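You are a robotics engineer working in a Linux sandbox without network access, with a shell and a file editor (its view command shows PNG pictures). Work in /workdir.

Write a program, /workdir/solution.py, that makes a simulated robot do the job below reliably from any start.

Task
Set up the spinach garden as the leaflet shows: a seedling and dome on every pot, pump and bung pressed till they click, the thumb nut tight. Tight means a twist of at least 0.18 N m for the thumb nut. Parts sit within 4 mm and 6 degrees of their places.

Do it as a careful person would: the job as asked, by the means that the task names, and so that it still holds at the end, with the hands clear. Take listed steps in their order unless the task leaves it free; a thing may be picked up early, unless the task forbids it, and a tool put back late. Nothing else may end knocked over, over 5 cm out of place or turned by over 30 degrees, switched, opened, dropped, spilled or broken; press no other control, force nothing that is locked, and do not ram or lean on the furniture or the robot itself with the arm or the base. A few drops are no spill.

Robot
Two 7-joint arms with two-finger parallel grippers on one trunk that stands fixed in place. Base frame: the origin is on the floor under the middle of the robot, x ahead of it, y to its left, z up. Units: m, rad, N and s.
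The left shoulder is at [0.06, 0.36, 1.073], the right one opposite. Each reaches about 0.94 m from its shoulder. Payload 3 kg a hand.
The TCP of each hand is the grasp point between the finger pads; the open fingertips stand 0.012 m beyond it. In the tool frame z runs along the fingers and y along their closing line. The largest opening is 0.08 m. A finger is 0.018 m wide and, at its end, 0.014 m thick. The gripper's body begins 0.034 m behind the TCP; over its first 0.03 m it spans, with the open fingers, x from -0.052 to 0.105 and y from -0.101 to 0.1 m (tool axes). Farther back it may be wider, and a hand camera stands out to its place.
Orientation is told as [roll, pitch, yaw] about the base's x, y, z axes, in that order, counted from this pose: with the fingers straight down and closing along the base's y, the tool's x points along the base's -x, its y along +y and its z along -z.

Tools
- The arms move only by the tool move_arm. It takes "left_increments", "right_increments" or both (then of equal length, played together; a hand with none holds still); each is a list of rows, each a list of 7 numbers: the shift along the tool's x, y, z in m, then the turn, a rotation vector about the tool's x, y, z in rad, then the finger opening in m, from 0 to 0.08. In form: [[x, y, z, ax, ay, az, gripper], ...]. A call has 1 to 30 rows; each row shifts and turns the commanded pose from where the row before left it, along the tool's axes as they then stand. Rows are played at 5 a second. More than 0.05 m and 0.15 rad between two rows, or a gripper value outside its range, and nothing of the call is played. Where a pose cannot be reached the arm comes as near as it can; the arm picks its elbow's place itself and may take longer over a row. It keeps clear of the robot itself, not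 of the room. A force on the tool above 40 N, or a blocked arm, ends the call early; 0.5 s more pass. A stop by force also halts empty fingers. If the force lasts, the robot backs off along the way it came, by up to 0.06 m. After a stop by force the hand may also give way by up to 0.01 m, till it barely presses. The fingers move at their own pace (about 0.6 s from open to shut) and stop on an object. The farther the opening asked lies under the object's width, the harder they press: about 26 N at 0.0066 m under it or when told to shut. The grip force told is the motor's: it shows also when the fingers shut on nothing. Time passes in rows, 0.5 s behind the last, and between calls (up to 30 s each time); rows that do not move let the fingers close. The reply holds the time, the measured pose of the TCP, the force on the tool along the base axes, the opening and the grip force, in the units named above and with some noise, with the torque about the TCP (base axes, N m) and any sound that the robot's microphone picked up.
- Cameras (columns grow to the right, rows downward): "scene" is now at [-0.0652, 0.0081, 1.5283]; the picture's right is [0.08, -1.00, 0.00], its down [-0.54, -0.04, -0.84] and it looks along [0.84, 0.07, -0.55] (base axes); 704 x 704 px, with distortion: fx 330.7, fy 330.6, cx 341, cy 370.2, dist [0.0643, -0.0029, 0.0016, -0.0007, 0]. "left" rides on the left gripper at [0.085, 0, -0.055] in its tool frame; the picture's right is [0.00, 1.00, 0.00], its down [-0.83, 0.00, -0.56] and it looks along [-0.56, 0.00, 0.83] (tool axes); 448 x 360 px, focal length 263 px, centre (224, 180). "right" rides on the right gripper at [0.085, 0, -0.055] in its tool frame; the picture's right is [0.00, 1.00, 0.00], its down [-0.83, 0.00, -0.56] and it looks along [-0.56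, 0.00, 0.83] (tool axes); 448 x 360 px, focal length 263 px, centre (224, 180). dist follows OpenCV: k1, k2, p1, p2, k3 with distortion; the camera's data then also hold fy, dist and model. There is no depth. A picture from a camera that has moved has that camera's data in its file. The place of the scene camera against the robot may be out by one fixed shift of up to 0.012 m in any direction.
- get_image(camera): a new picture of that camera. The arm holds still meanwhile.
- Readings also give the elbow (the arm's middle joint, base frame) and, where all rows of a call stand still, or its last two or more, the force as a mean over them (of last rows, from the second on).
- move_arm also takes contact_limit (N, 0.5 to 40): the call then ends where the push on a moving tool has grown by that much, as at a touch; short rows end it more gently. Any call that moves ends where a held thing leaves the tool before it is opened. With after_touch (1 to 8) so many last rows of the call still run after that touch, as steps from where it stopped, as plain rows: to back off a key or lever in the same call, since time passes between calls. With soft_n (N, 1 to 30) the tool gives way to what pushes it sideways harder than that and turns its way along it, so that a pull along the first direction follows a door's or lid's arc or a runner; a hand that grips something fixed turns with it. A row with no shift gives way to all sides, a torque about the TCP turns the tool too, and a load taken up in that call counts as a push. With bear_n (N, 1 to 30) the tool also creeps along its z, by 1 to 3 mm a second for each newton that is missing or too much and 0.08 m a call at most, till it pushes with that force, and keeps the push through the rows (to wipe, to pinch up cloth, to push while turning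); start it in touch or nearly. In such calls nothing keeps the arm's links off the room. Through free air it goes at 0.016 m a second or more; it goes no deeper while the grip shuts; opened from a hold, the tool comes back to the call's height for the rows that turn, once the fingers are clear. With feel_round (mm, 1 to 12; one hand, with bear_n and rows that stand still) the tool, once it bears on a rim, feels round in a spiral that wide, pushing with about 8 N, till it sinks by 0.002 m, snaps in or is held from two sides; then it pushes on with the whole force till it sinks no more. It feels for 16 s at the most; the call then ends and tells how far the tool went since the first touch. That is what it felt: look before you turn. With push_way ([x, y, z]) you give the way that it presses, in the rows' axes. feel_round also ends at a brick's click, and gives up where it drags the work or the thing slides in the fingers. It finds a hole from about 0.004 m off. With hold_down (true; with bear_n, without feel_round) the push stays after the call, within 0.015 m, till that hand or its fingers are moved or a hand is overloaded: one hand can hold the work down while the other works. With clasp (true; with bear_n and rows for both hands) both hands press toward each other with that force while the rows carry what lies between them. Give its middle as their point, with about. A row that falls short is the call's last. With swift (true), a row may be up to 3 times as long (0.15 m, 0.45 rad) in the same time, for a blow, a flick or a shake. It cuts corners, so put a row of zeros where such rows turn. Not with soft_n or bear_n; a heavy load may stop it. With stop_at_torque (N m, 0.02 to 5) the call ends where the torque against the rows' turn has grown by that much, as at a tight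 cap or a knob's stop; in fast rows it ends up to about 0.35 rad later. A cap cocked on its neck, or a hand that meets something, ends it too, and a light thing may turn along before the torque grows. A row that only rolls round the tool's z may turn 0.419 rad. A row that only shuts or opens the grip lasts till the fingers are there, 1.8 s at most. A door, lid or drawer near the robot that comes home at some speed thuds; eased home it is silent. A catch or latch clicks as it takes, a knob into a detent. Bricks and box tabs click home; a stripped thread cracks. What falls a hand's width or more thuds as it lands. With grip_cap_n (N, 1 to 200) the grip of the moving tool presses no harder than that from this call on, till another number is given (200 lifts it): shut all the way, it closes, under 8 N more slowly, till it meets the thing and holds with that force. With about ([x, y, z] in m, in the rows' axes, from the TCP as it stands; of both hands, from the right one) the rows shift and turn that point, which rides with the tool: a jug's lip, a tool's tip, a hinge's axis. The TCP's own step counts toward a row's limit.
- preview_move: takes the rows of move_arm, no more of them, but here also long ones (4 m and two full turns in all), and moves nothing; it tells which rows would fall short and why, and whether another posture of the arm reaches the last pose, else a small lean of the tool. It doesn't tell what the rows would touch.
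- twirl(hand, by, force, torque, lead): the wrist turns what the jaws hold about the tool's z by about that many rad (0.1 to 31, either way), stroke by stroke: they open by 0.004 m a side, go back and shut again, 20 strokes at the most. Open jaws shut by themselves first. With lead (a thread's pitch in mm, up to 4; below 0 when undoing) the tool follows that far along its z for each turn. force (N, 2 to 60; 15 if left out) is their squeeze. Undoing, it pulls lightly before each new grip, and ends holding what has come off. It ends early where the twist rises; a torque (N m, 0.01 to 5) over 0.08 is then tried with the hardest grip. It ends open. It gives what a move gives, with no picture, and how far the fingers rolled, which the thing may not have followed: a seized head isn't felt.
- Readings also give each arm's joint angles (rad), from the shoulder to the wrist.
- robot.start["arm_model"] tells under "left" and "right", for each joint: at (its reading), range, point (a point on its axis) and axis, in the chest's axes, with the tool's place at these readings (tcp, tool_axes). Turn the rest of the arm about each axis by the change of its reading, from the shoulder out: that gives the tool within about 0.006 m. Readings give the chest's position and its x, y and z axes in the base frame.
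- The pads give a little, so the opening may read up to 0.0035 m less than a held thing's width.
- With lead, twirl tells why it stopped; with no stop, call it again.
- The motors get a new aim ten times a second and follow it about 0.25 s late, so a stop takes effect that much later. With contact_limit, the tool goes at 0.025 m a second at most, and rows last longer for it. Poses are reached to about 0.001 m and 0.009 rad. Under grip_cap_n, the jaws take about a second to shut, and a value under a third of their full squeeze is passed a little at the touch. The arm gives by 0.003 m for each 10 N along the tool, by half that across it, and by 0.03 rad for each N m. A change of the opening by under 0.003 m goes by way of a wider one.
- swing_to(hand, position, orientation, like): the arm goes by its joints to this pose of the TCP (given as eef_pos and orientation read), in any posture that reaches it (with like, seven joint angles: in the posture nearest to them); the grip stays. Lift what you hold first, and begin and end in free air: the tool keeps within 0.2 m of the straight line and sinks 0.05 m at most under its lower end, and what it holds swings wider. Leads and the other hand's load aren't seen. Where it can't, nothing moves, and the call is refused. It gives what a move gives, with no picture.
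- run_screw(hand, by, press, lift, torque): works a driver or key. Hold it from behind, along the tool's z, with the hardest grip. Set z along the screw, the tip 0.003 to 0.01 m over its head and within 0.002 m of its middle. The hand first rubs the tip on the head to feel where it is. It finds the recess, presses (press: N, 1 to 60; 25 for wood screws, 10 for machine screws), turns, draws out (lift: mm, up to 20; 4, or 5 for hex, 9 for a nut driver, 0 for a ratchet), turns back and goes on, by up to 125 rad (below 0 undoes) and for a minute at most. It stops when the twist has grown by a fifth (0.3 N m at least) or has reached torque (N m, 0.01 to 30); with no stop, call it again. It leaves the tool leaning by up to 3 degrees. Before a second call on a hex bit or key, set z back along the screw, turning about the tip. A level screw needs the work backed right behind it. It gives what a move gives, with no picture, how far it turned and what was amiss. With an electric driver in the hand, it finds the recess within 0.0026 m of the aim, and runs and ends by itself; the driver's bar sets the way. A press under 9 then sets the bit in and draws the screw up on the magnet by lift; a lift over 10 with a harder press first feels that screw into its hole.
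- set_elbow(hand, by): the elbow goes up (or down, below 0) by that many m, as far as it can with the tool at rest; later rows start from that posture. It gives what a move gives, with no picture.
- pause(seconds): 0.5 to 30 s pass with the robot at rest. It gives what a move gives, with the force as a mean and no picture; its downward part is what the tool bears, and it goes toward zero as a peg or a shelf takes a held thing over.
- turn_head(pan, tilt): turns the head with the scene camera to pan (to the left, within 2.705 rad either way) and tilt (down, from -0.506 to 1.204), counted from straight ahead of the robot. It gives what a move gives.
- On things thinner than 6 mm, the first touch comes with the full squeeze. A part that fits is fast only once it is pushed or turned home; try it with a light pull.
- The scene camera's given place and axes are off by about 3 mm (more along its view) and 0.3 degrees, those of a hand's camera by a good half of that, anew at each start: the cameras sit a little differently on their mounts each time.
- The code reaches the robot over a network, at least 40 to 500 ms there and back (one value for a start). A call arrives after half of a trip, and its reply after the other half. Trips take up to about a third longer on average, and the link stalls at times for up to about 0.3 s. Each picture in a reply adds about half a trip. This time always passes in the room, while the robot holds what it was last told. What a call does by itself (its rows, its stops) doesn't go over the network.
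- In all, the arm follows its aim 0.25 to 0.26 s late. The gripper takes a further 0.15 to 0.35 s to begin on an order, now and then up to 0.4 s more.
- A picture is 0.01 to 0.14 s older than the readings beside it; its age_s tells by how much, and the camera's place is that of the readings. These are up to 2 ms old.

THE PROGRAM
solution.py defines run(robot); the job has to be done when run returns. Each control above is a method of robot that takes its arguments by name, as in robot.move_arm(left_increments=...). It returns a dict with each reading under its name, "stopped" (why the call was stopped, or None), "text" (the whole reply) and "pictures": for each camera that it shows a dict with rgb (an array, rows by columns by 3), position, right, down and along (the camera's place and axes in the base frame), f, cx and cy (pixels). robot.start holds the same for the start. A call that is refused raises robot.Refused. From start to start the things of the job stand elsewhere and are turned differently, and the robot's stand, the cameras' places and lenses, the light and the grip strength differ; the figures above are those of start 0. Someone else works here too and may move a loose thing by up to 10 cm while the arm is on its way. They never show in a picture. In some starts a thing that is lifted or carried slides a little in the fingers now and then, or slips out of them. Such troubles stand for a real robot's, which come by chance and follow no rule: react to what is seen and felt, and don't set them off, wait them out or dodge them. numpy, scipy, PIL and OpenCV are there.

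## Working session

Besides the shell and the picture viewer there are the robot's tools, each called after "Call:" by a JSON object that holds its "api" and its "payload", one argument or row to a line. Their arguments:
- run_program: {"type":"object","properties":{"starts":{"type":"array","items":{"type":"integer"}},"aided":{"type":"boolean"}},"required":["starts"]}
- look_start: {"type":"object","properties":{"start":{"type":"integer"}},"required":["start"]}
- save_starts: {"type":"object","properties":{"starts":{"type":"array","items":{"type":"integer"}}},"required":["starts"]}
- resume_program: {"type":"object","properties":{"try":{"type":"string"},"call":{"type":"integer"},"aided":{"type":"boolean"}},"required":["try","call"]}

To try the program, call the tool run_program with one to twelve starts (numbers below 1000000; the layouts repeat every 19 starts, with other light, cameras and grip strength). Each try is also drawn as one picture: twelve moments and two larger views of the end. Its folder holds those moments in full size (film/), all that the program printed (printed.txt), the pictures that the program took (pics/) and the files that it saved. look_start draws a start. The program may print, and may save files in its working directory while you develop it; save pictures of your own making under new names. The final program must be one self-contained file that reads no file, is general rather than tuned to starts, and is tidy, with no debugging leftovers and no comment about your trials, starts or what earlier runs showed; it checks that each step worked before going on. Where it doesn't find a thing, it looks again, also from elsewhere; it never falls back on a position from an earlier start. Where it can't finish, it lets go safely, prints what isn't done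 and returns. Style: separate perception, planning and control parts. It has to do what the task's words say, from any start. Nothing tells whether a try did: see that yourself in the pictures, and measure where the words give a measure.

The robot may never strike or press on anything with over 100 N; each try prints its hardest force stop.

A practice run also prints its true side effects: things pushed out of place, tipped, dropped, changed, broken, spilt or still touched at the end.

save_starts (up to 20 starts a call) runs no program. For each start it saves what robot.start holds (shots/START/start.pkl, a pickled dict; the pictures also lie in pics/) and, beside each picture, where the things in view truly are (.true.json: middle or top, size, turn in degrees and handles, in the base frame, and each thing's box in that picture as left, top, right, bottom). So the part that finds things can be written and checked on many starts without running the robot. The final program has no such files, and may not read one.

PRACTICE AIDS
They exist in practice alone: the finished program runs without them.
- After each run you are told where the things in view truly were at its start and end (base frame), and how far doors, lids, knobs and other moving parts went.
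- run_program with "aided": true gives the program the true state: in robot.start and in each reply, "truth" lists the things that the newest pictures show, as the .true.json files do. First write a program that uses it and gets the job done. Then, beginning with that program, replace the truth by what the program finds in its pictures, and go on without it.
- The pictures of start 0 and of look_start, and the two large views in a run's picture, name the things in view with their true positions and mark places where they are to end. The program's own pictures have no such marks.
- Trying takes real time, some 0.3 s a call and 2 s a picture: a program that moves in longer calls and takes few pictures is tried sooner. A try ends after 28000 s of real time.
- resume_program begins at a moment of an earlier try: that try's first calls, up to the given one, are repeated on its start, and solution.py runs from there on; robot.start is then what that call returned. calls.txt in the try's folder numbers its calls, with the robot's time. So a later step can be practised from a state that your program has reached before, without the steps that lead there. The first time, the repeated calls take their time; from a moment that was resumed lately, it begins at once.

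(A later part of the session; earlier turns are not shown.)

```bash
cd /workdir; cat src/d_planning.py
```

```text
# =============================================================================
# Planning
# =============================================================================

TABLE, TABLE_FRONT, WALL = 0.74, 0.535, -0.565
SHOULDERS = {"left": np.array([0.06, 0.36, 1.073]), "right": np.array([0.06, -0.36, 1.073])}
UPPER_ARM, FOREARM, FOREARM_KINK = 0.3266, 0.3928, 0.2116
WRIST_DEPTH, WRIST_OFFSET = 0.207, 0.088
EASY_STRETCH, FULL_STRETCH = 0.70, 0.715
TIP = 12 * MM           # from the TCP to the fingertips
FINGER_ROOM = 14 * MM   # by which the fingers open wider than a part
WAY_MARGIN = 12 * MM    # kept under hand and part on their way
MOST_LEAN = 0.8         # of a tool that takes or sets down a fallen part
TOPPLED, UPSIDE_DOWN = 0.7, 2.5     # tilts between which a part lies


class Posture:
    """An arm with its elbow on top and its tool at a pose, or at each of an array of places."""

    def __init__(self, side, tool):
        fingers, base = tool.R[:, 2], tool @ (0, 0, -WRIST_DEPTH) - SHOULDERS[side]
        forearm = base * (1, 1, 0)
        for _ in range(3):
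            hinge = unit(np.cross(forearm, fingers))
            wrist = base - WRIST_OFFSET * np.cross(fingers, hinge)
            stretch, ahead = np.linalg.norm(wrist, axis=-1, keepdims=True), unit(wrist * (1, 1, 0))
            fold = np.arccos(np.minimum((stretch ** 2 + FOREARM ** 2 - UPPER_ARM ** 2) / (2 * stretch * FOREARM), 1))
            slope = np.arcsin(wrist[..., 2:] / stretch) - fold - FOREARM_KINK
            forearm = np.cos(slope) * ahead + np.sin(slope) * (0, 0, 1)
        self.stretch, self.sideways = stretch[..., 0], np.cross((0, 0, 1), ahead)
        self.wrist, self.forearm, self.hinge = wrist + SHOULDERS[side], forearm, hinge
        self.twist = np.arccos(np.clip((self.sideways * hinge).sum(-1), -1, 1))
        self.bend = np.arccos(forearm @ fingers)
        self.roll = wrap(np.arctan2(np.cross(hinge, tool.R[:, 1]) @ fingers, hinge @ tool.R[:, 1]) + 0.8) - 0.8

    def is_sound(self, stretch):
        """Whether the joints are within their ranges, and the wrist far from straight, where it would flip over."""
        return (self.stretch <= stretch) & (self.twist < 1.4) & (self.bend > 0.33) & (-3.45 < self.roll) & (self.roll < 1.95)

    def wrist_points(self):
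        fork = self.wrist + 0.08 * self.hinge
        return np.vstack([KNUCKLE + middle for middle in (self.wrist, fork, fork - 0.1 * self.forearm)])


def can_reach(side, tool):
    """Whether an arm can take a pose, with its hand clear of the wall."""
    return bool(Posture(side, tool).is_sound(FULL_STRETCH) and (tool @ hand_shape(WIDE_OPEN).hull)[:, 1].min() > WALL)


def arm_points(side, tool, opening, spare=0):
    """Points of the hand and the wrist in the frame of a tool at this pose."""
    return np.vstack([hand_points(opening, spare), tool.inverse() @ Posture(side, tool).wrist_points()])


def lean_to_reach(side, point, yaw, least=0.0, most=0.5):
    """The smallest lean ahead with which the arm reaches a point at ease."""
    for lean in np.arange(least, most, 0.025):
        if Posture(side, tool_pose(point, yaw, lean)).stretch <= EASY_STRETCH:
            return float(lean)
    return most


def viewpoint(side, target, distance, yaw=0.0, lean=0.0):
    """Tool pose from which the hand camera has a point in its middle; leaning more if reach asks for it."""
    while True:
        camera = tool_pose((0, 0, 0), yaw, lean) @ CAMERA
        tool = tool_pose(np.asarray(target) - distance * camera.R[:, 2] - camera.p, yaw, lean)
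        if yaw != 0 or lean > 0.5 or Posture(side, tool).stretch <= EASY_STRETCH:
            return tool
        lean += 0.05


class Relief:
    """Heights of the table and of all that stands on it, on a grid."""

    CORNER, CELL, CELLS = np.array([0.3, -0.8]), 2 * MM, np.array([450, 800])

    def __init__(self, things):
        self.exact = np.full(self.CELLS, TABLE)
        for shape, pose in things:
            points = pose @ shape.skin(1.4 * MM if shape.radius < 0.2 else 1.9 * MM)
            np.maximum.at(self.exact, self.cells(points), points[:, 2])
        self.padded = cv2.dilate(self.exact, np.ones((5, 5)))

    def cells(self, points):
        index = np.clip(((points[..., :2] - self.CORNER) / self.CELL).astype(int), 0, self.CELLS - 1)
        return index[..., 0], index[..., 1]

    def depths(self, points, padded=False):
        """How far each point lies under the surface; `padded` makes all things 4 mm wider each side."""
        return (self.padded if padded else self.exact)[self.cells(points)] - points[..., 2]

    def clear_height(self, tool, body):
        """The lowest height at which a tool, with these points in its frame, is clear of everything."""
        return float(self.depths(tool.at_height(0) @ body, padded=True).max())

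    def clear_heights(self, axes, body, xs, ys):
        """That height for a tool with given axes near each node of a grid."""
        points = body @ axes.T
        points = points[np.argsort(points[:, 2])]
        underside = points[np.unique(np.round(points[:, :2] / 0.008) @ (1000, 1), return_index=True)[1]]
        nodes = np.stack(np.meshgrid(xs, ys, [0.0], indexing="ij"), -1)
        return cv2.dilate(self.depths(nodes + underside, padded=True).max(-1), np.ones((3, 3)))

    def crowding(self, side, tool, opening):
        """How much of the hand would meet something at this pose, and how much would come close."""
        points = tool @ arm_points(side, tool, opening)
        return [int((self.depths(points, padded) > 0).sum()) for padded in (False, True)]

    def rest(self, shape, pose, shifts=np.zeros((1, 3))):
        """The level shifts of a part, each with the rise or drop that sets it down on the surface."""
        points = pose @ shape.skin(shape.radius / 12)
        points = points[points[:, 2] <= np.median(points[:, 2])]
        points = points[:: max(1, len(points) // 150)]
        return np.c_[shifts[:, :2], self.depths(points + shifts[:, None] * (1, 1, 0)).max(1)]


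def plan_route(side, start, goal, body, load, relief, floor):
    """Start, two corners and goal of a route that is short and low, and takes the load over clear ground.

    The hand turns between the two corners.
    """
    pitch, turn = 0.01, np.linalg.norm(tool_angles(goal) - tool_angles(start))
    xs = np.arange(0.46, 0.97, pitch)
    ys = np.arange(max(min(start.p[1], goal.p[1]) - 0.1, -0.56), max(start.p[1], goal.p[1]) + 0.1, pitch)
    x, y = np.meshgrid(xs, ys, indexing="ij")
    costs = []
    for share in np.linspace(0, 1, 2 + int(turn / 0.4)):
        axes = turning(start, goal, share)
        heights = np.maximum(relief.clear_heights(axes, body, xs, ys) + WAY_MARGIN, floor)
        cost = heights - floor + 0.03 + 1.0 * (y + (body @ axes[1]).min() < WALL)
        cost += 0.5 * ~Posture(side, Pose(np.dstack([x, y, heights]), axes)).is_sound(EASY_STRETCH + 0.005)
        if len(load):
            outline = load @ axes.T * (1, 1, 0)
            cost += 0.15 * (relief.clear_heights(np.eye(3), outline, xs, ys) > TABLE + 0.03)
            cost += 0.3 * (x + outline[:, 0].mean() < TABLE_FRONT + 0.065)
        costs.append(cost)

    def leg(a, b, cost, least=0.0):
        points = a[..., None, :] + (np.arange(24)[:, None] + 0.5) / 24 * (b - a)[..., None, :]
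        nodes = np.clip(np.round((points - (xs[0], ys[0])) / pitch).astype(int), 0, np.array(cost.shape) - 1)
        length = np.linalg.norm(b - a, axis=-1)
        return cost[nodes[..., 0], nodes[..., 1]].mean(-1) * np.maximum(length, least) + 4e-4 * (length > 0)

    corners = np.vstack([start.p[:2], goal.p[:2], np.dstack([x, y])[2::3, ::3].reshape(-1, 2)])
    total = (leg(corners[0], corners, costs[0])[:, None] + leg(corners, corners[1], costs[-1])
             + leg(corners[:, None], corners, np.max(costs, axis=0), 0.04 * turn))
    return corners[[0, *np.unravel_index(total.argmin(), total.shape), 1]], turn


def plan_way(side, start, goal, opening, load, relief, floor):
    """Tool poses from over the start to over the goal, above `floor` only where the points of hand and load need it."""
    route, turn = plan_route(side, start, goal, np.vstack([hand_points(opening, 8), load]), load, relief, floor)
    poses = [start]
    for index, (a, b) in enumerate(zip(route, route[1:])):
        rows = int(np.ceil(max(np.linalg.norm(b - a) / 0.033, turn / 0.12 * (index == 1))))
        for share in np.linspace(0, 1, 4 * rows + 1)[1:]:
            poses.append(Pose([*(a + share * (b - a)), 0], turning(start, goal, np.clip(index - 1 + share, 0, 1))))
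    heights = []
    for pose in poses:
        pose = pose.at_height(floor)
        needed = relief.clear_height(pose, np.vstack([arm_points(side, pose, opening, 8), load])) + WAY_MARGIN
        heights.append(max(needed, floor if Posture(side, pose).stretch < EASY_STRETCH else min(floor, goal.p[2])))
    heights = ndimage.maximum_filter1d(heights, 9)[::4]
    heights = ndimage.grey_closing(np.r_[[start.p[2]] * 3, heights, [goal.p[2]] * 3], 3)[3:-3]
    heights = np.maximum(heights, np.minimum(np.maximum.accumulate(heights), goal.p[2]))
    return [pose.at_height(height) for pose, height in zip(poses[::4], heights)]


ANY_TURN = sorted(np.arange(-15, 17) * np.pi / 16, key=abs)
QUARTER_TURNS, HALF_TURNS, NO_TURN = [0.0, -QUARTER, QUARTER, np.pi], [0.0, np.pi], [0.0]


class Handling:
    """How a kind of part is held and set in. Lengths are given in mm.

    point: where the TCP goes, in the part's frame; width: the part's width there;
    yaw, lean: of the tool against the part; top: height that open fingers must clear;
    entry: how far over its seat the part first meets the rim of its place;
    hover: how far over its seat it is carried; play: how far off it may be and still go in;
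    grips, seats: the turns of the part after which it can be held, and set in, the same way;
    squeeze: the most that the fingers may press on it, in N;
    waists: heights at which it can be held when it has fallen over;
    wobble: the tilt from which it rights itself, in rad; None if it does not stand by itself.
    """

    def __init__(self, side, point, width, yaw, lean, top, entry, hover, play,
                 grips=ANY_TURN, seats=ANY_TURN, squeeze=200, waists=(), wobble=None):
        self.side, self.yaw, self.lean, self.squeeze, self.wobble = side, yaw, lean, squeeze, wobble
        self.point, self.width, self.top = np.array(point) * MM, width * MM, top * MM
        self.entry, self.hover, self.play = entry * MM, hover * MM, play * MM
        self.grips, self.seats, self.waists = grips, seats, np.array(waists) * MM
        self.opening = self.width + FINGER_ROOM


HANDLING = {
    PUMP: Handling("right", (0, 0, 43.5), 9.8, 0, 0, 44, 8, 85, 1.2, seats=HALF_TURNS, waists=[25, 15], wobble=0.5),
    DECK: Handling("left", (*DECK_HANDLE, 22), 11.4, -QUARTER, 0, 28, 10, 30, 1.0, HALF_TURNS, NO_TURN),
    STICK: Handling("right", (0, 0, 64.5), 18.4, 0, 0.15, 63, 50.5, 80, 0.9, waists=[65, 57, 25]),
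    BUNG: Handling("right", (0, 0, 22), 33.4, 0, 0, 19, 8, 30, 0.9, waists=[22, 14], wobble=0.55),
    POT: Handling("right", (0, 0, 49.3), 34.4, QUARTER, 0, 45, 32, 58, 2.0, waists=[52, 48, 19, 12], wobble=0.3),
    SEEDLING: Handling("right", (0, 0, 55.5), 24, QUARTER, 0, 70, 42, 62, 2.0, squeeze=12, waists=[46, 30, 14], wobble=0.12),
    DOME: Handling("right", (0, 0, 40), 44.2, QUARTER, 0, 50, 10, 48, 1.2, squeeze=10, waists=[38, 24, 12], wobble=0.4),
    POST: Handling("right", (0, 0, 174), 17.5, 0, 0.3, 205, 50, 95, 0.9, QUARTER_TURNS, QUARTER_TURNS,
                   waists=[168, 130, 95, 50, 15]),
    LAMP: Handling("left", (46, 0, 16), 32.1, 0, 0.1, 18, 16.5, 45, 1.2, NO_TURN, NO_TURN),
    NUT: Handling("right", (0, 0, 17), 28.8, 0, 0, 16, 11, 45, 1.0, waists=[17, 10], wobble=0.55),
}

# Heights of the seats in the tank's frame, in mm.
PUMP_SEAT, DECK_SEAT, POST_SEAT = 8, LEDGE_HEIGHT, 26
BUNG_SEAT, STICK_SEAT, POT_SEAT = DECK_TOP - 7.8, DECK_TOP - 50.5, DECK_TOP - 32.2
SEEDLING_SEAT, DOME_SEAT, LAMP_SEAT = POT_SEAT + 3, POT_SEAT + 35.1, POST_SEAT + 175.4
NUT_SEAT = LAMP_SEAT + 18


class Step:
    """One part of the leaflet: its shape, which one of its kind, and its seat in the tank's frame."""

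    def __init__(self, shape, place, height, number=0):
        self.shape, self.number, self.handling = shape, number, HANDLING[shape]
        self.seat = upright(place[0] * MM, place[1] * MM, height * MM)
        self.girth = self.handling.width if shape in (DECK, LAMP) else np.ptp(shape.hull[:, 1])
        self.name = shape.name + (f" {number + 1}" if len(TRAY_PLACES.get(shape, ())) > 1 else "")


def leaflet_steps():
    steps = [Step(PUMP, CRADLE, PUMP_SEAT), Step(DECK, (0, 0), DECK_SEAT),
             Step(STICK, STICK_HOLE, STICK_SEAT), Step(BUNG, BUNG_HOLE, BUNG_SEAT)]
    for shape, height in ((POT, POT_SEAT), (SEEDLING, SEEDLING_SEAT), (DOME, DOME_SEAT)):
        steps += [Step(shape, hole, height, number) for number, hole in enumerate(POT_HOLES)]
    return steps + [Step(POST, SOCKET, POST_SEAT), Step(LAMP, (SOCKET[0] - LAMP_HOLE[0], 0), LAMP_SEAT),
                    Step(NUT, SOCKET, NUT_SEAT)]


class Layout:
    """Where everything is thought to be: loose parts in the base frame, fitted ones on their seats."""

    def __init__(self, steps, tank, tray, deck):
        self.tank, self.tray, self.mat = tank, tray, deck
        self.loose = {step: self.home(step) for step in steps}
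        self.fitted = []

    def home(self, step):
        """Where the kit has a part laid out."""
        if step.shape is DECK:
            return self.mat
        if step.shape is LAMP:
            return (self.mat @ upright(0.152)).at_height(TABLE + LAMP_LEVEL)
        return self.tray @ upright(*np.array(TRAY_PLACES[step.shape][step.number]) * MM)

    def has(self, shape):
        return any(step.shape is shape for step in self.fitted)

    def tank_shape(self):
        return GARDEN if self.has(DECK) else TANK

    def parts(self, *but):
        """Shapes and poses of the loose parts, and of those fitted to the tank with its deck."""
        placed = {**self.loose, **{step: self.tank @ step.seat for step in self.fitted if step.shape is not DECK}}
        return [(step.shape, pose) for step, pose in placed.items() if step not in but]

    def things(self, *but):
        return self.parts(*but) + [(self.tank_shape(), self.tank), (BARE_TRAY, self.tray)]

    def relief(self, *but, others=()):
        leaves = [(LEAVES, pose) for shape, pose in self.parts(*but) if shape is SEEDLING]
        return Relief([*self.things(*but), *leaves, (MAT, self.mat), *others])

    def spare_places(self, step):
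        """Level places where a part might be set down: on the tray, the nearest to its own first, and on the table."""
        on_tray = [self.tray @ upright(x * MM, y * MM) for x in (10, 135, 203) for y in TRAY_COLUMNS]
        on_table = [self.work_place() @ upright(x, y) for x in (-0.01, 0.02, 0.18) for y in (0.0, -0.04, 0.04)]
        return sorted(on_tray, key=lambda place: apart(place, self.home(step))) + on_table

    def work_place(self):
        """Where the tank is worked on: square, between tray and mat, and within reach of both hands."""
        tray_edge, mat_edge = (self.tray @ (0.03, 0.137, 0))[1], (self.mat @ (-0.05, -0.135, 0))[1]
        y = min((tray_edge + mat_edge) / 2, tray_edge + 0.150)
        return upright(self.tray.p[0] + 0.03, y, TABLE, (self.tray.yaw + self.mat.yaw) / 4)

    def tank_is_astray(self):
        place = self.work_place()
        return apart(self.tank, place) > 0.04 or abs(self.tank.yaw - place.yaw) > 0.35

    def with_tank(self, place):
        other = copy.copy(self)
        other.tank = place
        return other

    def can_slide_tank(self, place, *but):
        """Whether the tank gets to a place without meeting a loose part or taking one along."""
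        points = np.vstack([self.tray.p] + [pose @ step.shape.hull for step, pose in self.loose.items() if step not in but])
        return not any(TANK_BULK.fills(Pose(p, self.tank.R).inverse() @ points, 2 * MM).any()
                       for p in np.linspace(self.tank.p, place.p, 12))

    def roomier(self, *but):
        """Layouts in which the tank has been slid out of the way, ahead or nearer."""
        places = [self.work_place() @ upright(x) for x in (0.19, -0.06)]
        return [self.with_tank(place) for place in places if apart(place, self.tank) > 0.03 and self.can_slide_tank(place, *but)]

    def tank_hold(self, goal):
        """Where the left TCP enters and where it bears to slide the tank to a place, in the tank's frame; and its lean."""
        if self.has(DECK):
            entry = bearing = (DECK_HANDLE[0], 0, DECK_TOP + 20)
        elif goal.p[0] > self.tank.p[0]:
            entry, bearing = (-100, 0, 68), (-83, 0, 68)
        else:
            entry, bearing = (-40, 0, 68), (-54, 0, 68)
        entry, bearing = np.array([entry, bearing]) * MM
        return entry, bearing, max(lean_to_reach("left", tank @ entry, tank.yaw) for tank in (self.tank, goal))

    def uppermost(self):
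        """The fitted parts on the deck that have nothing on them yet, and the lamp."""
        tops = {tuple(step.seat.p[:2]): step for step in self.fitted if step.shape not in (PUMP, DECK)}
        return list(tops.values())

    def review_poses(self):
        """Poses of the right hand from which its camera sees the whole garden."""
        high = 0.08 * self.has(POST)
        return [tool_pose(self.tank @ (x, y, z + high), yaw, lean) for x, y, z, yaw, lean in (
            (-0.05, 0, 0.22, 0.0, 0.3), (0.02, -0.12, 0.26, QUARTER, 0.0), (-0.05, 0.08, 0.2, 0.0, 0.2))]

    def parking(self, side):
        """Where a hand waits, clear of the other one; from there the right camera sees the tank."""
        if side == "left":
            return tool_pose((self.mat.p[0] - 0.05, self.mat.p[1] + 0.06, TABLE + 0.25))
        return tool_pose(self.work_place().p + (0.03, -0.27, 0.29), QUARTER)


class Grasp:
    """A tool pose, the point of the part that it holds, the part's width there, and the opening that goes round it."""

    def __init__(self, tool, point, width, room=FINGER_ROOM):
        self.tool, self.point, self.width, self.opening = tool, point, width, width + room

    def is_like(self, other, turn=0.3):
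        return turn_between(self.tool, other.tool) < turn and apart(self.tool, other.tool) < 0.012


def awkwardness(side, tool, opening, relief):
    """What speaks against a tool pose, the weightiest first: the arm cannot take it, things in the way, things close by."""
    return [False, *relief.crowding(side, tool, opening)] if can_reach(side, tool) else [True, 0, 0]


def least_awkward(costs):
    """Index of the best choice; the first and natural one may have things close by."""
    return 0 if not any(costs[0][:-1]) else costs.index(min(costs))


def slant_of(grip):
    """The lean that has to be taken from a tool to have its part upright."""
    return float(np.arctan2(grip.R[0, 2], -grip.R[2, 2]))


def is_endwise(grip):
    return abs(grip.R[1, 2]) > 0.7


def standing_grasps(how, part):
    point, slant = part @ how.point, part.R @ rotation(z=-part.yaw)
    for room, turn in itertools.product((FINGER_ROOM, FINGER_ROOM / 2), how.grips):
        yaw = wrap(part.yaw + how.yaw + turn)
        lean = lean_to_reach(how.side, point, yaw, how.lean, 0.45) if abs(yaw) < 0.8 else 0.0
        yield Grasp(Pose(point, slant @ tool_pose(point, yaw, lean).R), how.point, how.width, room)


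def fallen_grasps(step, part, relief):
    """Grasps of a toppled part: across it, first those that come most from its top end, so that it can be stood up;
    then end to end."""
    how, shape, skin = step.handling, step.shape, step.shape.skin(1.4 * MM)
    toward, lies = np.arctan2(part.R[1, 2], part.R[0, 2]), part.tilt < UPSIDE_DOWN
    yaws = (toward, toward + np.pi) if lies else ANY_TURN[::2]
    tools = [tool_pose((0, 0, 0), yaw, lean) for yaw in yaws for lean in (-MOST_LEAN, -0.6, -0.3, 0.0, 0.25, 0.45)]
    tools.sort(key=lambda tool: round(tool.R[:, 2] @ part.R[:, 2], 2))
    holds = [(tool.R, z, np.abs(skin[:, 2] - min(z, how.top - 3 * MM)) < 1.5 * MM) for tool in tools for z in how.waists]
    if lies and shape not in (SEEDLING, POST):
        holds += [(rotation(z=QUARTER) @ tool.R, shape.middle[2], slice(None)) for tool in tools]
    for room, (axes, z, between) in itertools.product((FINGER_ROOM, FINGER_ROOM / 2), holds):
        point = np.array([0, 0, z])
        tool, waist = Pose(part @ point, axes), (skin[between] - point) @ part.R.T
        width, flank = np.ptp(waist @ axes[:, 1]) + 0.5 * MM, 0 if shape.is_round else np.abs(waist[:, 2]).max()
        rise = relief.depths(tool @ hand_points(width + room)).max() + 1.5 * MM
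        tool = tool.moved(z=np.clip(rise, 0, flank + 6.5 * MM))
        if not hand_shape(round(width + 2 * MM, 3)).fills(tool.inverse() @ part @ skin[::3], 0).any():
            yield Grasp(tool, point, width, room)


def plan_grasp(step, part, relief, failed=(), planned=None):
    """A grasp of a part from a side that is free, and unlike those that failed; None if it is out of reach.

    One that was planned before is kept unless another is much better.
    """
    how, choices, costs = step.handling, [], []
    for grasp in standing_grasps(how, part) if part.tilt < TOPPLED else fallen_grasps(step, part, relief):
        beyond, blocked, close = awkwardness(how.side, grasp.tool, grasp.opening, relief)
        weight = 0.5 if planned and grasp.is_like(planned, 0.1) else 1
        choices.append(grasp)
        costs.append([beyond, sum(map(grasp.is_like, failed)), int(weight * blocked), int(weight * close)])
        if not any(costs[-1]):
            break
    return choices[least_awkward(costs)] if costs and not min(costs)[0] else None


def plan_clearing(step, layout, failed):
    """A place for the tank where it is less in the way of taking a part; None if moving it would not help."""
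    def obstruction(one):
        relief = one.relief(step)
        grasp = plan_grasp(step, one.loose[step], relief, failed)
        return relief.crowding(step.handling.side, grasp.tool, grasp.opening)[0] if grasp else np.inf

    now = obstruction(layout) if step.handling.side == "right" else 0
    return next((other.tank for other in layout.roomier() if now and obstruction(other) < now / 2), None)


def headroom(step, part):
    """How far the open fingers must rise from their grasp to be clear of a part."""
    return step.handling.top + TIP - step.handling.point[2] + 0.03 * np.sin(part.tilt)


def squared_grip(how, point, tool, part):
    """The part's pose in the tool frame once the pads have squared it and centred this point of it."""
    grip = tool.inverse() @ part
    if is_endwise(grip):
        across = np.sign(grip.R[1, 2]) * grip.R[:, 2]
    elif how.grips is ANY_TURN:
        across = (0, 1, 0) - grip.R[1, 2] * grip.R[:, 2]
    else:
        across = max((grip.R @ rotation(z=how.yaw + turn) @ (0, 1, 0) for turn in how.grips), key=lambda axis: axis[1])
    R = rotation(*np.cross(across, (0, 1, 0))) @ grip.R
    return Pose((grip @ point) * (1, 0, 1) - R @ point, R)


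def plan_seating(how, seat, grip, opening, relief):
    """A seat's pose, turned so that the hand that holds the part has room and reach; and whether it has."""
    choices = sorted((seat @ upright(yaw=turn) for turn in how.seats),
                     key=lambda place: abs(heading(place @ grip.inverse()) - how.yaw))
    costs = [awkwardness(how.side, choice @ grip.inverse(), opening, relief) for choice in choices]
    best = least_awkward(costs)
    return choices[best], not any(costs[best][:2]) and -grip.R[2, 2] > np.cos(MOST_LEAN + 0.05)


def ways_to_rest(step, grasp, grip):
    """Standing, lying, tipped over, or as it was taken: for each way the tool's lean that has its part so,
    and the leans from which the part would settle into it."""
    how, slant = step.handling, slant_of(grip)
    lying = np.copysign(lying_tilt(step.shape), slant) - slant
    ways = [(-slant, how.wobble)] * (how.wobble is not None) + [(lying, 0.3), (lying, 0.8)]
    for settled, wobble in ways * (not is_endwise(grip)) + [(-tool_angles(grasp.tool)[1], 0)]:
        leans = dict.fromkeys(settled - np.clip(settled, -play, play) for play in np.linspace(0, wobble, 4))
        yield settled, [lean for lean in leans if abs(lean) < MOST_LEAN + 0.05]


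def plan_setting_down(step, grasp, grip, layout, failed=()):
    """Where a held part can be set down so that it gets a better grip from there: the layout that has room for it,
    and its pose as it touches down and once it has settled."""
    how, shape = step.handling, step.shape
    if how.side == "left":
        return layout, layout.home(step), layout.home(step)

    def on(spot, yaw, lean):
        R = tool_pose((0, 0, 0), yaw, lean).R @ grip.R
        return Pose(spot.p - R @ shape.middle, R).at_height(spot.p[2] - (shape.hull @ R[2]).min())

    def is_free(hold):
        return hold is not None and not any(awkwardness(how.side, hold.tool, hold.opening + 2 * MM, relief)[:2])

    choices = [(one, one.relief(step)) for one in [layout, *layout.roomier(step)]]
    yaws = sorted(np.arange(-4, 9) * np.pi / 8, key=lambda yaw: abs(yaw - QUARTER))
    for settled, leans in ways_to_rest(step, grasp, grip):
        for (one, relief), lean, spot, yaw in itertools.product(choices, leans, layout.spare_places(step), yaws):
            place, rest = on(spot, yaw, lean), on(spot, yaw, settled)
            letting_go = Grasp(place @ grip.inverse(), None, max(step.girth, grasp.width))
            if (relief.depths(rest @ shape.hull, padded=True).max() < MM and is_free(letting_go)
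                    and not any(map(letting_go.is_like, failed))):
                lies = TOPPLED < rest.tilt < UPSIDE_DOWN
                if is_free(next(fallen_grasps(step, rest, relief), None) if lies else plan_grasp(step, rest, relief)):
                    return one, place, rest
    raise Trouble("there is no room to set it down")


def next_offset(misses, play):
    """Where a hole most likely is, from where it was thought to be, given the offsets at which it was missed."""
    steps = np.arange(-12, 13) * play / 3
    grid = np.array([(x, y) for x in steps for y in steps])
    chance = (1 + (grid ** 2).sum(1) / (1.5 * play) ** 2) ** -2.0
    for miss in misses:
        chance[np.linalg.norm(grid - miss, axis=1) < play] *= 0.1
    within = np.linalg.norm(grid[:, None] - grid, axis=2) < 0.8 * play
    return grid[np.argmax(within @ chance)]
```

```bash
cd /workdir; cat src/e_arm.py; sed -n 1,290p src/f_job.py
```

```text
# =============================================================================
# Control: one arm
# =============================================================================

ELBOW_PLAY = 0.08   # by which an elbow may stand beside the plane of shoulder and wrist


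def rows_between(start, goal, opening, step):
    """Rows of move_arm for a straight way from one tool pose to another."""
    shift, turn = goal.p - start.p, rotation_vector(start.R.T @ goal.R)
    count = int(max(1, np.ceil(np.linalg.norm(shift) / step), np.ceil(np.linalg.norm(turn) / 0.14)))
    return [[*map(float, (start.R @ rotation(*(turn * k / count))).T @ shift / count),
             *map(float, turn / count), float(opening)] for k in range(count)]


class Arm:
    """An arm with its gripper and its hand camera.

    Rows count from the commanded pose, round which the joints stick and slip. So that pose is
    kept as `aim`, and only drawn a little toward each reading.
    """

    def __init__(self, robot, side):
        self.robot, self.side = robot, side
        self.opening = WIDE_OPEN
        self.mount = Pose()
        self.clicked = False
        self.held_width = None
        self.note(robot.start)
        self.aim = self.pose

    def note(self, reply):
        def read(name):
            return reply[f"{self.side}_{name}"]

        self.pose = Pose(read("eef_pos"), Rotation.from_euler("xyz", read("orientation")).as_matrix() @ FINGERS_DOWN)
        self.width, self.twist = read("gripper_width"), -float(self.pose.R[:, 2] @ read("moment"))
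        self.elbow, self.stopped = np.array(read("elbow")), reply.get("stopped")
        for sound in re.findall("snap|click|pop", str(reply.get("heard"))):
            self.clicked = sound != "pop"

    def play(self, rows, trim=0.0, **options):
        """Plays rows till one is stopped; `trim` is how far the aim is then drawn toward the reading."""
        for first in range(0, len(rows), 30):
            batch = rows[first:first + 30]
            self.note(self.robot.move_arm(**{f"{self.side}_increments": batch}, **options))
            for row in batch:
                self.aim = self.aim @ Pose(row[:3], rotation(*row[3:6]))
            if self.stopped or np.linalg.norm(self.pose.p - self.aim.p) > 0.008:
                self.aim = self.pose
            if self.held_width and (self.width < 0.25 * self.held_width or "left the" in str(self.stopped)):
                self.held_width = None
                raise Trouble("it slipped out of the fingers")
            if self.stopped:
                return
        error = np.r_[self.pose.p - self.aim.p, rotation_vector(self.pose.R @ self.aim.R.T)]
        self.aim = self.aim.nudged(trim * error, Pose(self.aim.p))

    def still(self, count):
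        return [[0.0] * 6 + [float(self.opening)]] * count

    def move(self, *goals, opening=None, step=0.04, rest=0):
        """Goes through free air by way of the given poses."""
        if opening is not None:
            self.opening = opening
        at, rows = self.aim, []
        for goal in goals:
            at, rows = goal, rows + rows_between(at, goal, self.opening, step)
        self.play(rows + self.still(rest), trim=0.12)
        if self.stopped or np.linalg.norm(self.pose.p - goals[-1].p) > 0.008:
            raise Trouble(f"the {self.side} arm did not get where it was sent ({self.stopped or 'out of reach'})")

    def follow(self, way, opening=None):
        """Goes along a way, bringing the elbow back on top where a change of the tool's lean has swung it aside."""
        leg = []
        for pose in way:
            leg.append(pose)
            if pose is way[-1] or pose.R[:, 2] @ self.aim.R[:, 2] < 0.88:
                self.move(*leg, opening=opening, rest=2 * (pose is way[-1]))
                leg = []
                if abs((self.elbow - SHOULDERS[self.side]) @ Posture(self.side, self.pose).sideways) > ELBOW_PLAY:
                    self.note(self.robot.set_elbow(hand=self.side, by=0.1))

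    def rise(self, height, step=0.02):
        self.move(self.aim.at_height(height), step=step)

    def descend(self, *legs, limit=3.0):
        """Goes straight down leg by leg, each a height and a row length; True if it touched something."""
        at, rows = self.aim, []
        for height, step in legs:
            if height < at.p[2]:
                rows += rows_between(at, at.at_height(height), self.opening, step)
                at = at.at_height(height)
        self.stopped = None
        self.play(rows, trim=0.3, contact_limit=limit)
        if self.stopped:
            self.aim = at.at_height(self.pose.p[2])
        return bool(self.stopped)

    def roll(self, angle, step, lead=0.0, **options):
        """Turns clockwise about the fingers' axis, following a thread of this pitch."""
        count = int(np.ceil(abs(angle) / step))
        row = [0.0, 0.0, float(lead * angle / count / (2 * np.pi)), 0.0, 0.0, float(angle / count), float(self.opening)]
        self.play([row] * count + self.still(2), **options)

    def set_fingers(self, opening, squeeze=200):
        self.opening, self.held_width = opening, None
        self.play(self.still(1), grip_cap_n=squeeze)

    def grasp(self, width, squeeze=200):
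        """Shuts the fingers on a thing of this width."""
        self.set_fingers(0.0, squeeze)
        if not -5 * MM < self.width - width < 2.5 * MM:
            raise Trouble("the fingers did not close on it")
        self.held_width = self.width

    def look(self):
        return View(self.robot.get_image(camera=self.side)["pictures"][self.side], self.width, self.mount)
# =============================================================================
# Control: the job
# =============================================================================

ATTEMPTS = 10               # for each part
SPARE_STEPS = 6             # parts that may have to be fitted a second time
NUT_PITCH, NUT_TWIST = 1 * MM, 0.26
NUT_STROKE = (2.2, -1.3)    # headings between which the hand turns the nut
LAMP_SPRING = 0.02          # by which the lamp turns back when the nut is let go


class Job:
    """The steps of the work, each with its checks."""

    def __init__(self, robot):
        self.robot = robot
        self.arms = {side: Arm(robot, side) for side in SHOULDERS}
        self.steps = leaflet_steps()
        self.layout = None
        self.begin(None)

    def begin(self, step):
        self.step = step            # the step in hand
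        self.grasp = None           # how its part was taken
        self.grip = None            # pose of the held part in the tool frame
        self.imprint = None         # how it looked there
        self.failed = []            # grasps of it that did not work
        self.overviews = []         # views in which it was found after it had gone astray
        self.mistaken = []          # poses at which it turned out not to be
        self.lost = set()           # other loose parts that were not seen in their places then
        self.last_held = None       # where the hand was when something last went wrong

    # --- Moving about ---

    def surroundings(self, arm):
        """Relief of all that an arm has to keep clear of, the other hand included."""
        others = [(hand_shape(WIDE_OPEN), other.pose) for other in self.arms.values() if other is not arm]
        return self.layout.relief(self.step if arm.held_width else None, others=others)

    def travel(self, arm, goal, opening=None):
        """Goes to a pose clear of all that is known; at the end by feel, if it is narrow there."""
        span = self.grasp.opening if arm.held_width else opening or arm.opening
        relief, load, floor = self.surroundings(arm), np.zeros((0, 3)), max(arm.aim.p[2], goal.p[2])
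        if arm.held_width:
            load = self.grip @ self.step.shape.skin(4 * MM)
            floor = TABLE + TRAY_LEVEL + self.step.handling.top + TIP + 3 * MM
        way = plan_way(arm.side, arm.aim, goal, span, load, relief, floor)
        if way[-1].p[2] > goal.p[2] + 0.01 and relief.crowding(arm.side, goal, span)[0]:
            arm.follow(way, opening)
            if arm.descend((goal.p[2], 5 * MM)):
                raise Trouble("the hand met something")
            arm.play(arm.still(2))
        else:
            arm.follow([*way, goal], opening)

    def park(self, arm):
        """Takes a hand out of the other one's way; a part in it is kept low."""
        place, opening = self.layout.parking(arm.side), WIDE_OPEN
        if arm.held_width:
            body = np.vstack([arm_points(arm.side, place, self.grasp.opening, 8), self.grip @ self.step.shape.hull])
            place, opening = place.at_height(self.surroundings(arm).clear_height(place, body) + WAY_MARGIN), None
        if np.linalg.norm(place.p - arm.pose.p) > 0.01:
            self.travel(arm, place, opening)

    # --- Finding things ---

    def find_base(self, arm, shape, guess, turn):
        """Pose of the tank, the tray or the deck at the start; if it is not plain, from other viewpoints too."""
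        view = View(self.robot.start["pictures"][arm.side], arm.width, arm.mount)
        for offset in (0.0, 0.1, -0.1, None):
            found = search(view, shape, guess, 0.18, turn)
            if found and found[0].merit > SURE:
                return found[0].pose
            if offset is not None:
                arm.move(tool_pose((0.58, guess.p[1] + offset, TABLE + 0.33)), rest=2)
                view = arm.look()
        raise Trouble(f"the {shape.name} is not to be seen")

    def survey(self):
        """Finds the tank, the tray and the deck."""
        for side, arm in self.arms.items():
            arm.mount = mount_from_fingers(self.robot.start["pictures"][side], arm.width) or Pose()
        self.layout = Layout(self.steps,
                             self.find_base(self.arms["left"], TANK, upright(0.8, 0, TABLE), 0.6),
                             self.find_base(self.arms["right"], TRAY, upright(0.66, -0.3, TABLE + TRAY_LEVEL), 0.3),
                             self.find_base(self.arms["left"], DECK, upright(0.72, 0.3, TABLE + DECK_LEVEL), 0.35))

    def overview(self, arm, middle, yaw):
        """A view from high up, or None if the arm cannot get there."""
        tool = viewpoint(arm.side, (*middle[:2], TABLE + 0.02 + 0.06 * self.layout.has(POST)), 0.36, yaw)
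        if not can_reach(arm.side, tool) or any(self.surroundings(arm).crowding(arm.side, tool, WIDE_OPEN)):
            return None
        self.travel(arm, tool, WIDE_OPEN)
        return arm.look()

    def follow_neighbours(self, view, step):
        """Finds the loose parts anew that a falling one has pushed aside."""
        layout = self.layout
        for other, pose in layout.loose.items():
            covers = layout.things(step, other, *self.lost)
            seen = fit(view, other.shape, pose, covers=covers)
            if other is step or seen.in_view < 0.5 or seen.match > 0.45:
                continue
            found = search(view, other.shape, pose, 0.05, 0 if other.shape.is_round else 0.6, covers)
            found = [sighting for sighting in found if sighting.merit > 0.65 and is_vacant(other.shape, sighting.pose, covers)]
            if found:
                layout.loose[other] = found[0].pose
            else:
                self.lost.add(other)

    def hunt(self, step):
        """Looks from several sides for a part that is not where it was thought to be, standing or fallen."""
        arm, layout, shape = self.arms[step.handling.side], self.layout, step.shape
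        last = layout.loose[step]
        self.mistaken += [last] * bool(self.overviews)

        def credible(pose):
            x, y, _ = middle = pose @ shape.middle
            return (x > TABLE_FRONT and y > WALL and is_vacant(shape, pose, covers)
                    and all(np.linalg.norm(middle - other @ shape.middle) > 5 * MM for other in self.mistaken))

        spots = [(last.p + (self.last_held or last).p) / 2, layout.tank.p, layout.home(step).p]
        views, poses = [], []
        for spot, yaw in itertools.product(spots, (0.0, QUARTER, -1.2)):
            view = self.overview(arm, spot, yaw)
            if view is None:
                continue
            views.insert(0, view)
            self.follow_neighbours(view, step)
            ground, covers = layout.relief(step, *self.lost), layout.things(step, *self.lost)
            for attitude, turn in attitudes(shape, False) + attitudes(shape, True) * (len(views) > 1):
                guess = Pose(spot, rotation(z=layout.home(step).yaw) @ attitude).at_height(TABLE + 0.02)
                found = search(view, shape, guess, 0.18, turn, covers, ground)
                found = [sighting for sighting in found if sighting.match > 0.3 and credible(sighting.pose)]
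                poses += [sighting.pose for sighting in found]
                if found and found[0].merit > 0.8:
                    break
            found = sorted((fit_fallen(views, shape, pose, covers) for pose in poses), key=lambda sighting: -sighting.merit)
            found = [sighting for sighting in found[:10] if credible(sighting.pose)]
            poses = [sighting.pose for sighting in found]
            if found and found[0].merit > (0.85, 0.7, SURE)[min(len(views), 3) - 1]:
                layout.loose[step], self.overviews = poses[0], views
                return
        raise Trouble("it is nowhere to be seen")

    def update_tank(self, view, covers=(), doubt=0.0):
        """Finds the tank anew; returns how far it was off. A change within the view's doubt is not believed."""
        layout = self.layout
        before, shape, covers = layout.tank, layout.tank_shape(), layout.parts(self.step) + list(covers)
        seen = locate(view, shape, before, covers, plain=1.0)
        if seen.match < 0.7:
            seen = max([seen] + search(view, shape, before, 0.12, 0.6), key=lambda sighting: sighting.merit)
        if seen.match < SURE:
            raise Trouble("the tank is not to be seen")
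        change = apart(before, seen.pose) + 0.1 * abs(seen.pose.yaw - before.yaw)
        if change > doubt:
            layout.tank = seen.pose
        return change

    # --- The tank ---

    def move_tank(self, goal):
        """Slides the tank to a place: by the deck's handle, or else with the open fingers against its front wall."""
        arm, layout = self.arms["left"], self.layout

        def tool(tank, point, lift=0.0):
            return tool_pose(tank @ point, tank.yaw, lean).moved(z=lift)

        self.park(self.arms["right"])
        for _ in range(4):
            entry, bearing, lean = layout.tank_hold(goal)
            self.travel(arm, tool(layout.tank, entry, 0.057), WIDE_OPEN)
            if self.update_tank(arm.look()) < 0.005:
                break
        start = layout.tank
        way = [upright(*(start.p + share * (goal.p - start.p)), start.yaw + turn * wrap(goal.yaw - start.yaw))
               for share, turn in ((0, 0), (0.5, 0.8), (1, 1))]
        arm.move(tool(start, entry, 0.027))
        try:
            if arm.descend((tool(start, entry).p[2], 0.004)):
                raise Trouble("the fingers met something over the tank")
            if layout.has(DECK):
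                arm.set_fingers(0.0)
            arm.move(*[tool(tank, bearing) for tank in way], tool(goal, entry), step=0.012)
            layout.tank = goal
        finally:
            arm.set_fingers(WIDE_OPEN)
            arm.rise(arm.aim.p[2] + 0.057, step=0.03)
        self.travel(arm, viewpoint("left", goal @ (0, 0, RIM_HEIGHT * MM), 0.24))
        self.update_tank(arm.look())
        self.park(arm)

    def fetch_tank(self):
        if self.layout.tank_is_astray():
            self.move_tank(self.layout.work_place())

    # --- Picking up and setting down ---

    def hover(self, step, grasp, relief):
        """Brings the open fingers over a grasp."""
        how = step.handling
        opening = WIDE_OPEN if step.shape in (DECK, LAMP) else grasp.opening
        tool = grasp.tool.moved(z=max(headroom(step, self.layout.loose[step]), 0.045 + TIP - how.point[2]) + 0.02)
        tool = tool.at_height(max(tool.p[2], relief.clear_height(tool, arm_points(how.side, tool, opening)) + WAY_MARGIN))
        try:
            self.travel(self.arms[how.side], tool, opening)
        except Trouble:
            self.failed.append(grasp)
            raise

    def approach(self, step):
        """Brings the open fingers over a loose part; returns the grasp, planned on a picture from there."""
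        layout, arm = self.layout, self.arms[step.handling.side]
        planned = None
        for _ in range(7):
            if place := plan_clearing(step, layout, self.failed):
                self.move_tank(place)
            part, relief = layout.loose[step], layout.relief(step)
            planned = plan_grasp(step, part, relief, self.failed, planned)
            if planned is None:
                raise Trouble("it is out of reach")
            self.hover(step, planned, relief)
            view, covers = arm.look(), layout.things(step, *self.lost)
            seen = locate(view, step.shape, part, covers)
            if self.overviews:
                freely = fit_fallen([view, *self.overviews], step.shape, part, covers)
                seen = seen if seen.match > max(freely.match, 0.8) or seen.match < 0.35 else freely
            if seen.match < SURE:
                self.hunt(step)
                continue
            layout.loose[step] = seen.pose
            grasp = plan_grasp(step, seen.pose, relief, self.failed, planned)
            if grasp and grasp.is_like(planned, 0.15):
                return grasp
        raise Trouble("it could not be found for sure")

    def take_hold(self, step):
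        how, layout = step.handling, self.layout
        arm, grasp = self.arms[how.side], self.approach(step)
        part, tool = layout.loose[step], grasp.tool
        self.grasp, self.overviews = grasp, []
        clear = layout.relief(step).clear_height(tool, arm_points(how.side, tool, grasp.opening))
        arm.move(tool.at_height(max(clear, tool.p[2] + headroom(step, part)) + 0.008), opening=grasp.opening, step=0.02)
        if arm.descend((tool.p[2], 0.004)) and arm.pose.p[2] > tool.p[2] + 0.002:
            self.failed.append(grasp)
            raise Trouble("the fingers met something beside it")
        for _ in range(3):
            if arm.pose.p[2] < tool.p[2] - 0.9 * MM:
                arm.rise(arm.aim.p[2] + MM)
        arm.grasp(grasp.width, how.squeeze)
        self.grip = squared_grip(how, grasp.point, arm.pose, part)
        self.imprint = Imprint(arm.look(), step.shape, self.grip, layout.things(step))

    def check_grip(self, arm, view):
        """Follows a part that has slid in the fingers; True if it has."""
        narrower = arm.width < arm.held_width - 2.5 * MM
        if self.imprint.holds(view) and not narrower:
            return False
        grip = slid_grip(view, self.step.shape, self.grip, 0.3 if narrower else SURE)
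        if grip is None and narrower:
            raise Trouble("it has slid in the fingers")
        if grip is not None:
            self.grip, self.imprint, arm.held_width = grip, Imprint(view, self.step.shape, grip), arm.width
        return grip is not None

    def holding(self, place, height):
        """Tool pose that holds the part a height over a place."""
        return place.moved(z=height) @ self.grip.inverse()

    def release(self, step, place, opening):
        """Opens the fingers and draws back."""
        arm = self.arms[step.handling.side]
        arm.set_fingers(opening)
        self.layout.loose[step], self.last_held = place, None
        arm.rise(arm.aim.p[2] + headroom(step, place) + 0.03)

    def set_down(self, step):
        """Puts the held part on a free place, from where it can be taken with a better grip."""
        arm = self.arms[step.handling.side]
        layout, place, rest = plan_setting_down(step, self.grasp, self.grip, self.layout, self.failed)
        if layout is not self.layout:
            self.move_tank(layout.tank)
        tool = self.holding(place, 0)
        self.failed.append(Grasp(tool, None, 0))
        self.travel(arm, tool.moved(z=0.045 if step.shape is POST else 0.025))
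        if not arm.descend((tool.p[2] + 0.012, 3 * MM), (tool.p[2] - 0.008, MM), limit=2) or arm.pose.p[2] > tool.p[2] + 0.012:
            raise Trouble("it did not touch down")
        self.failed = []
        self.release(step, rest, max(step.girth, self.grasp.width) + FINGER_ROOM)
```

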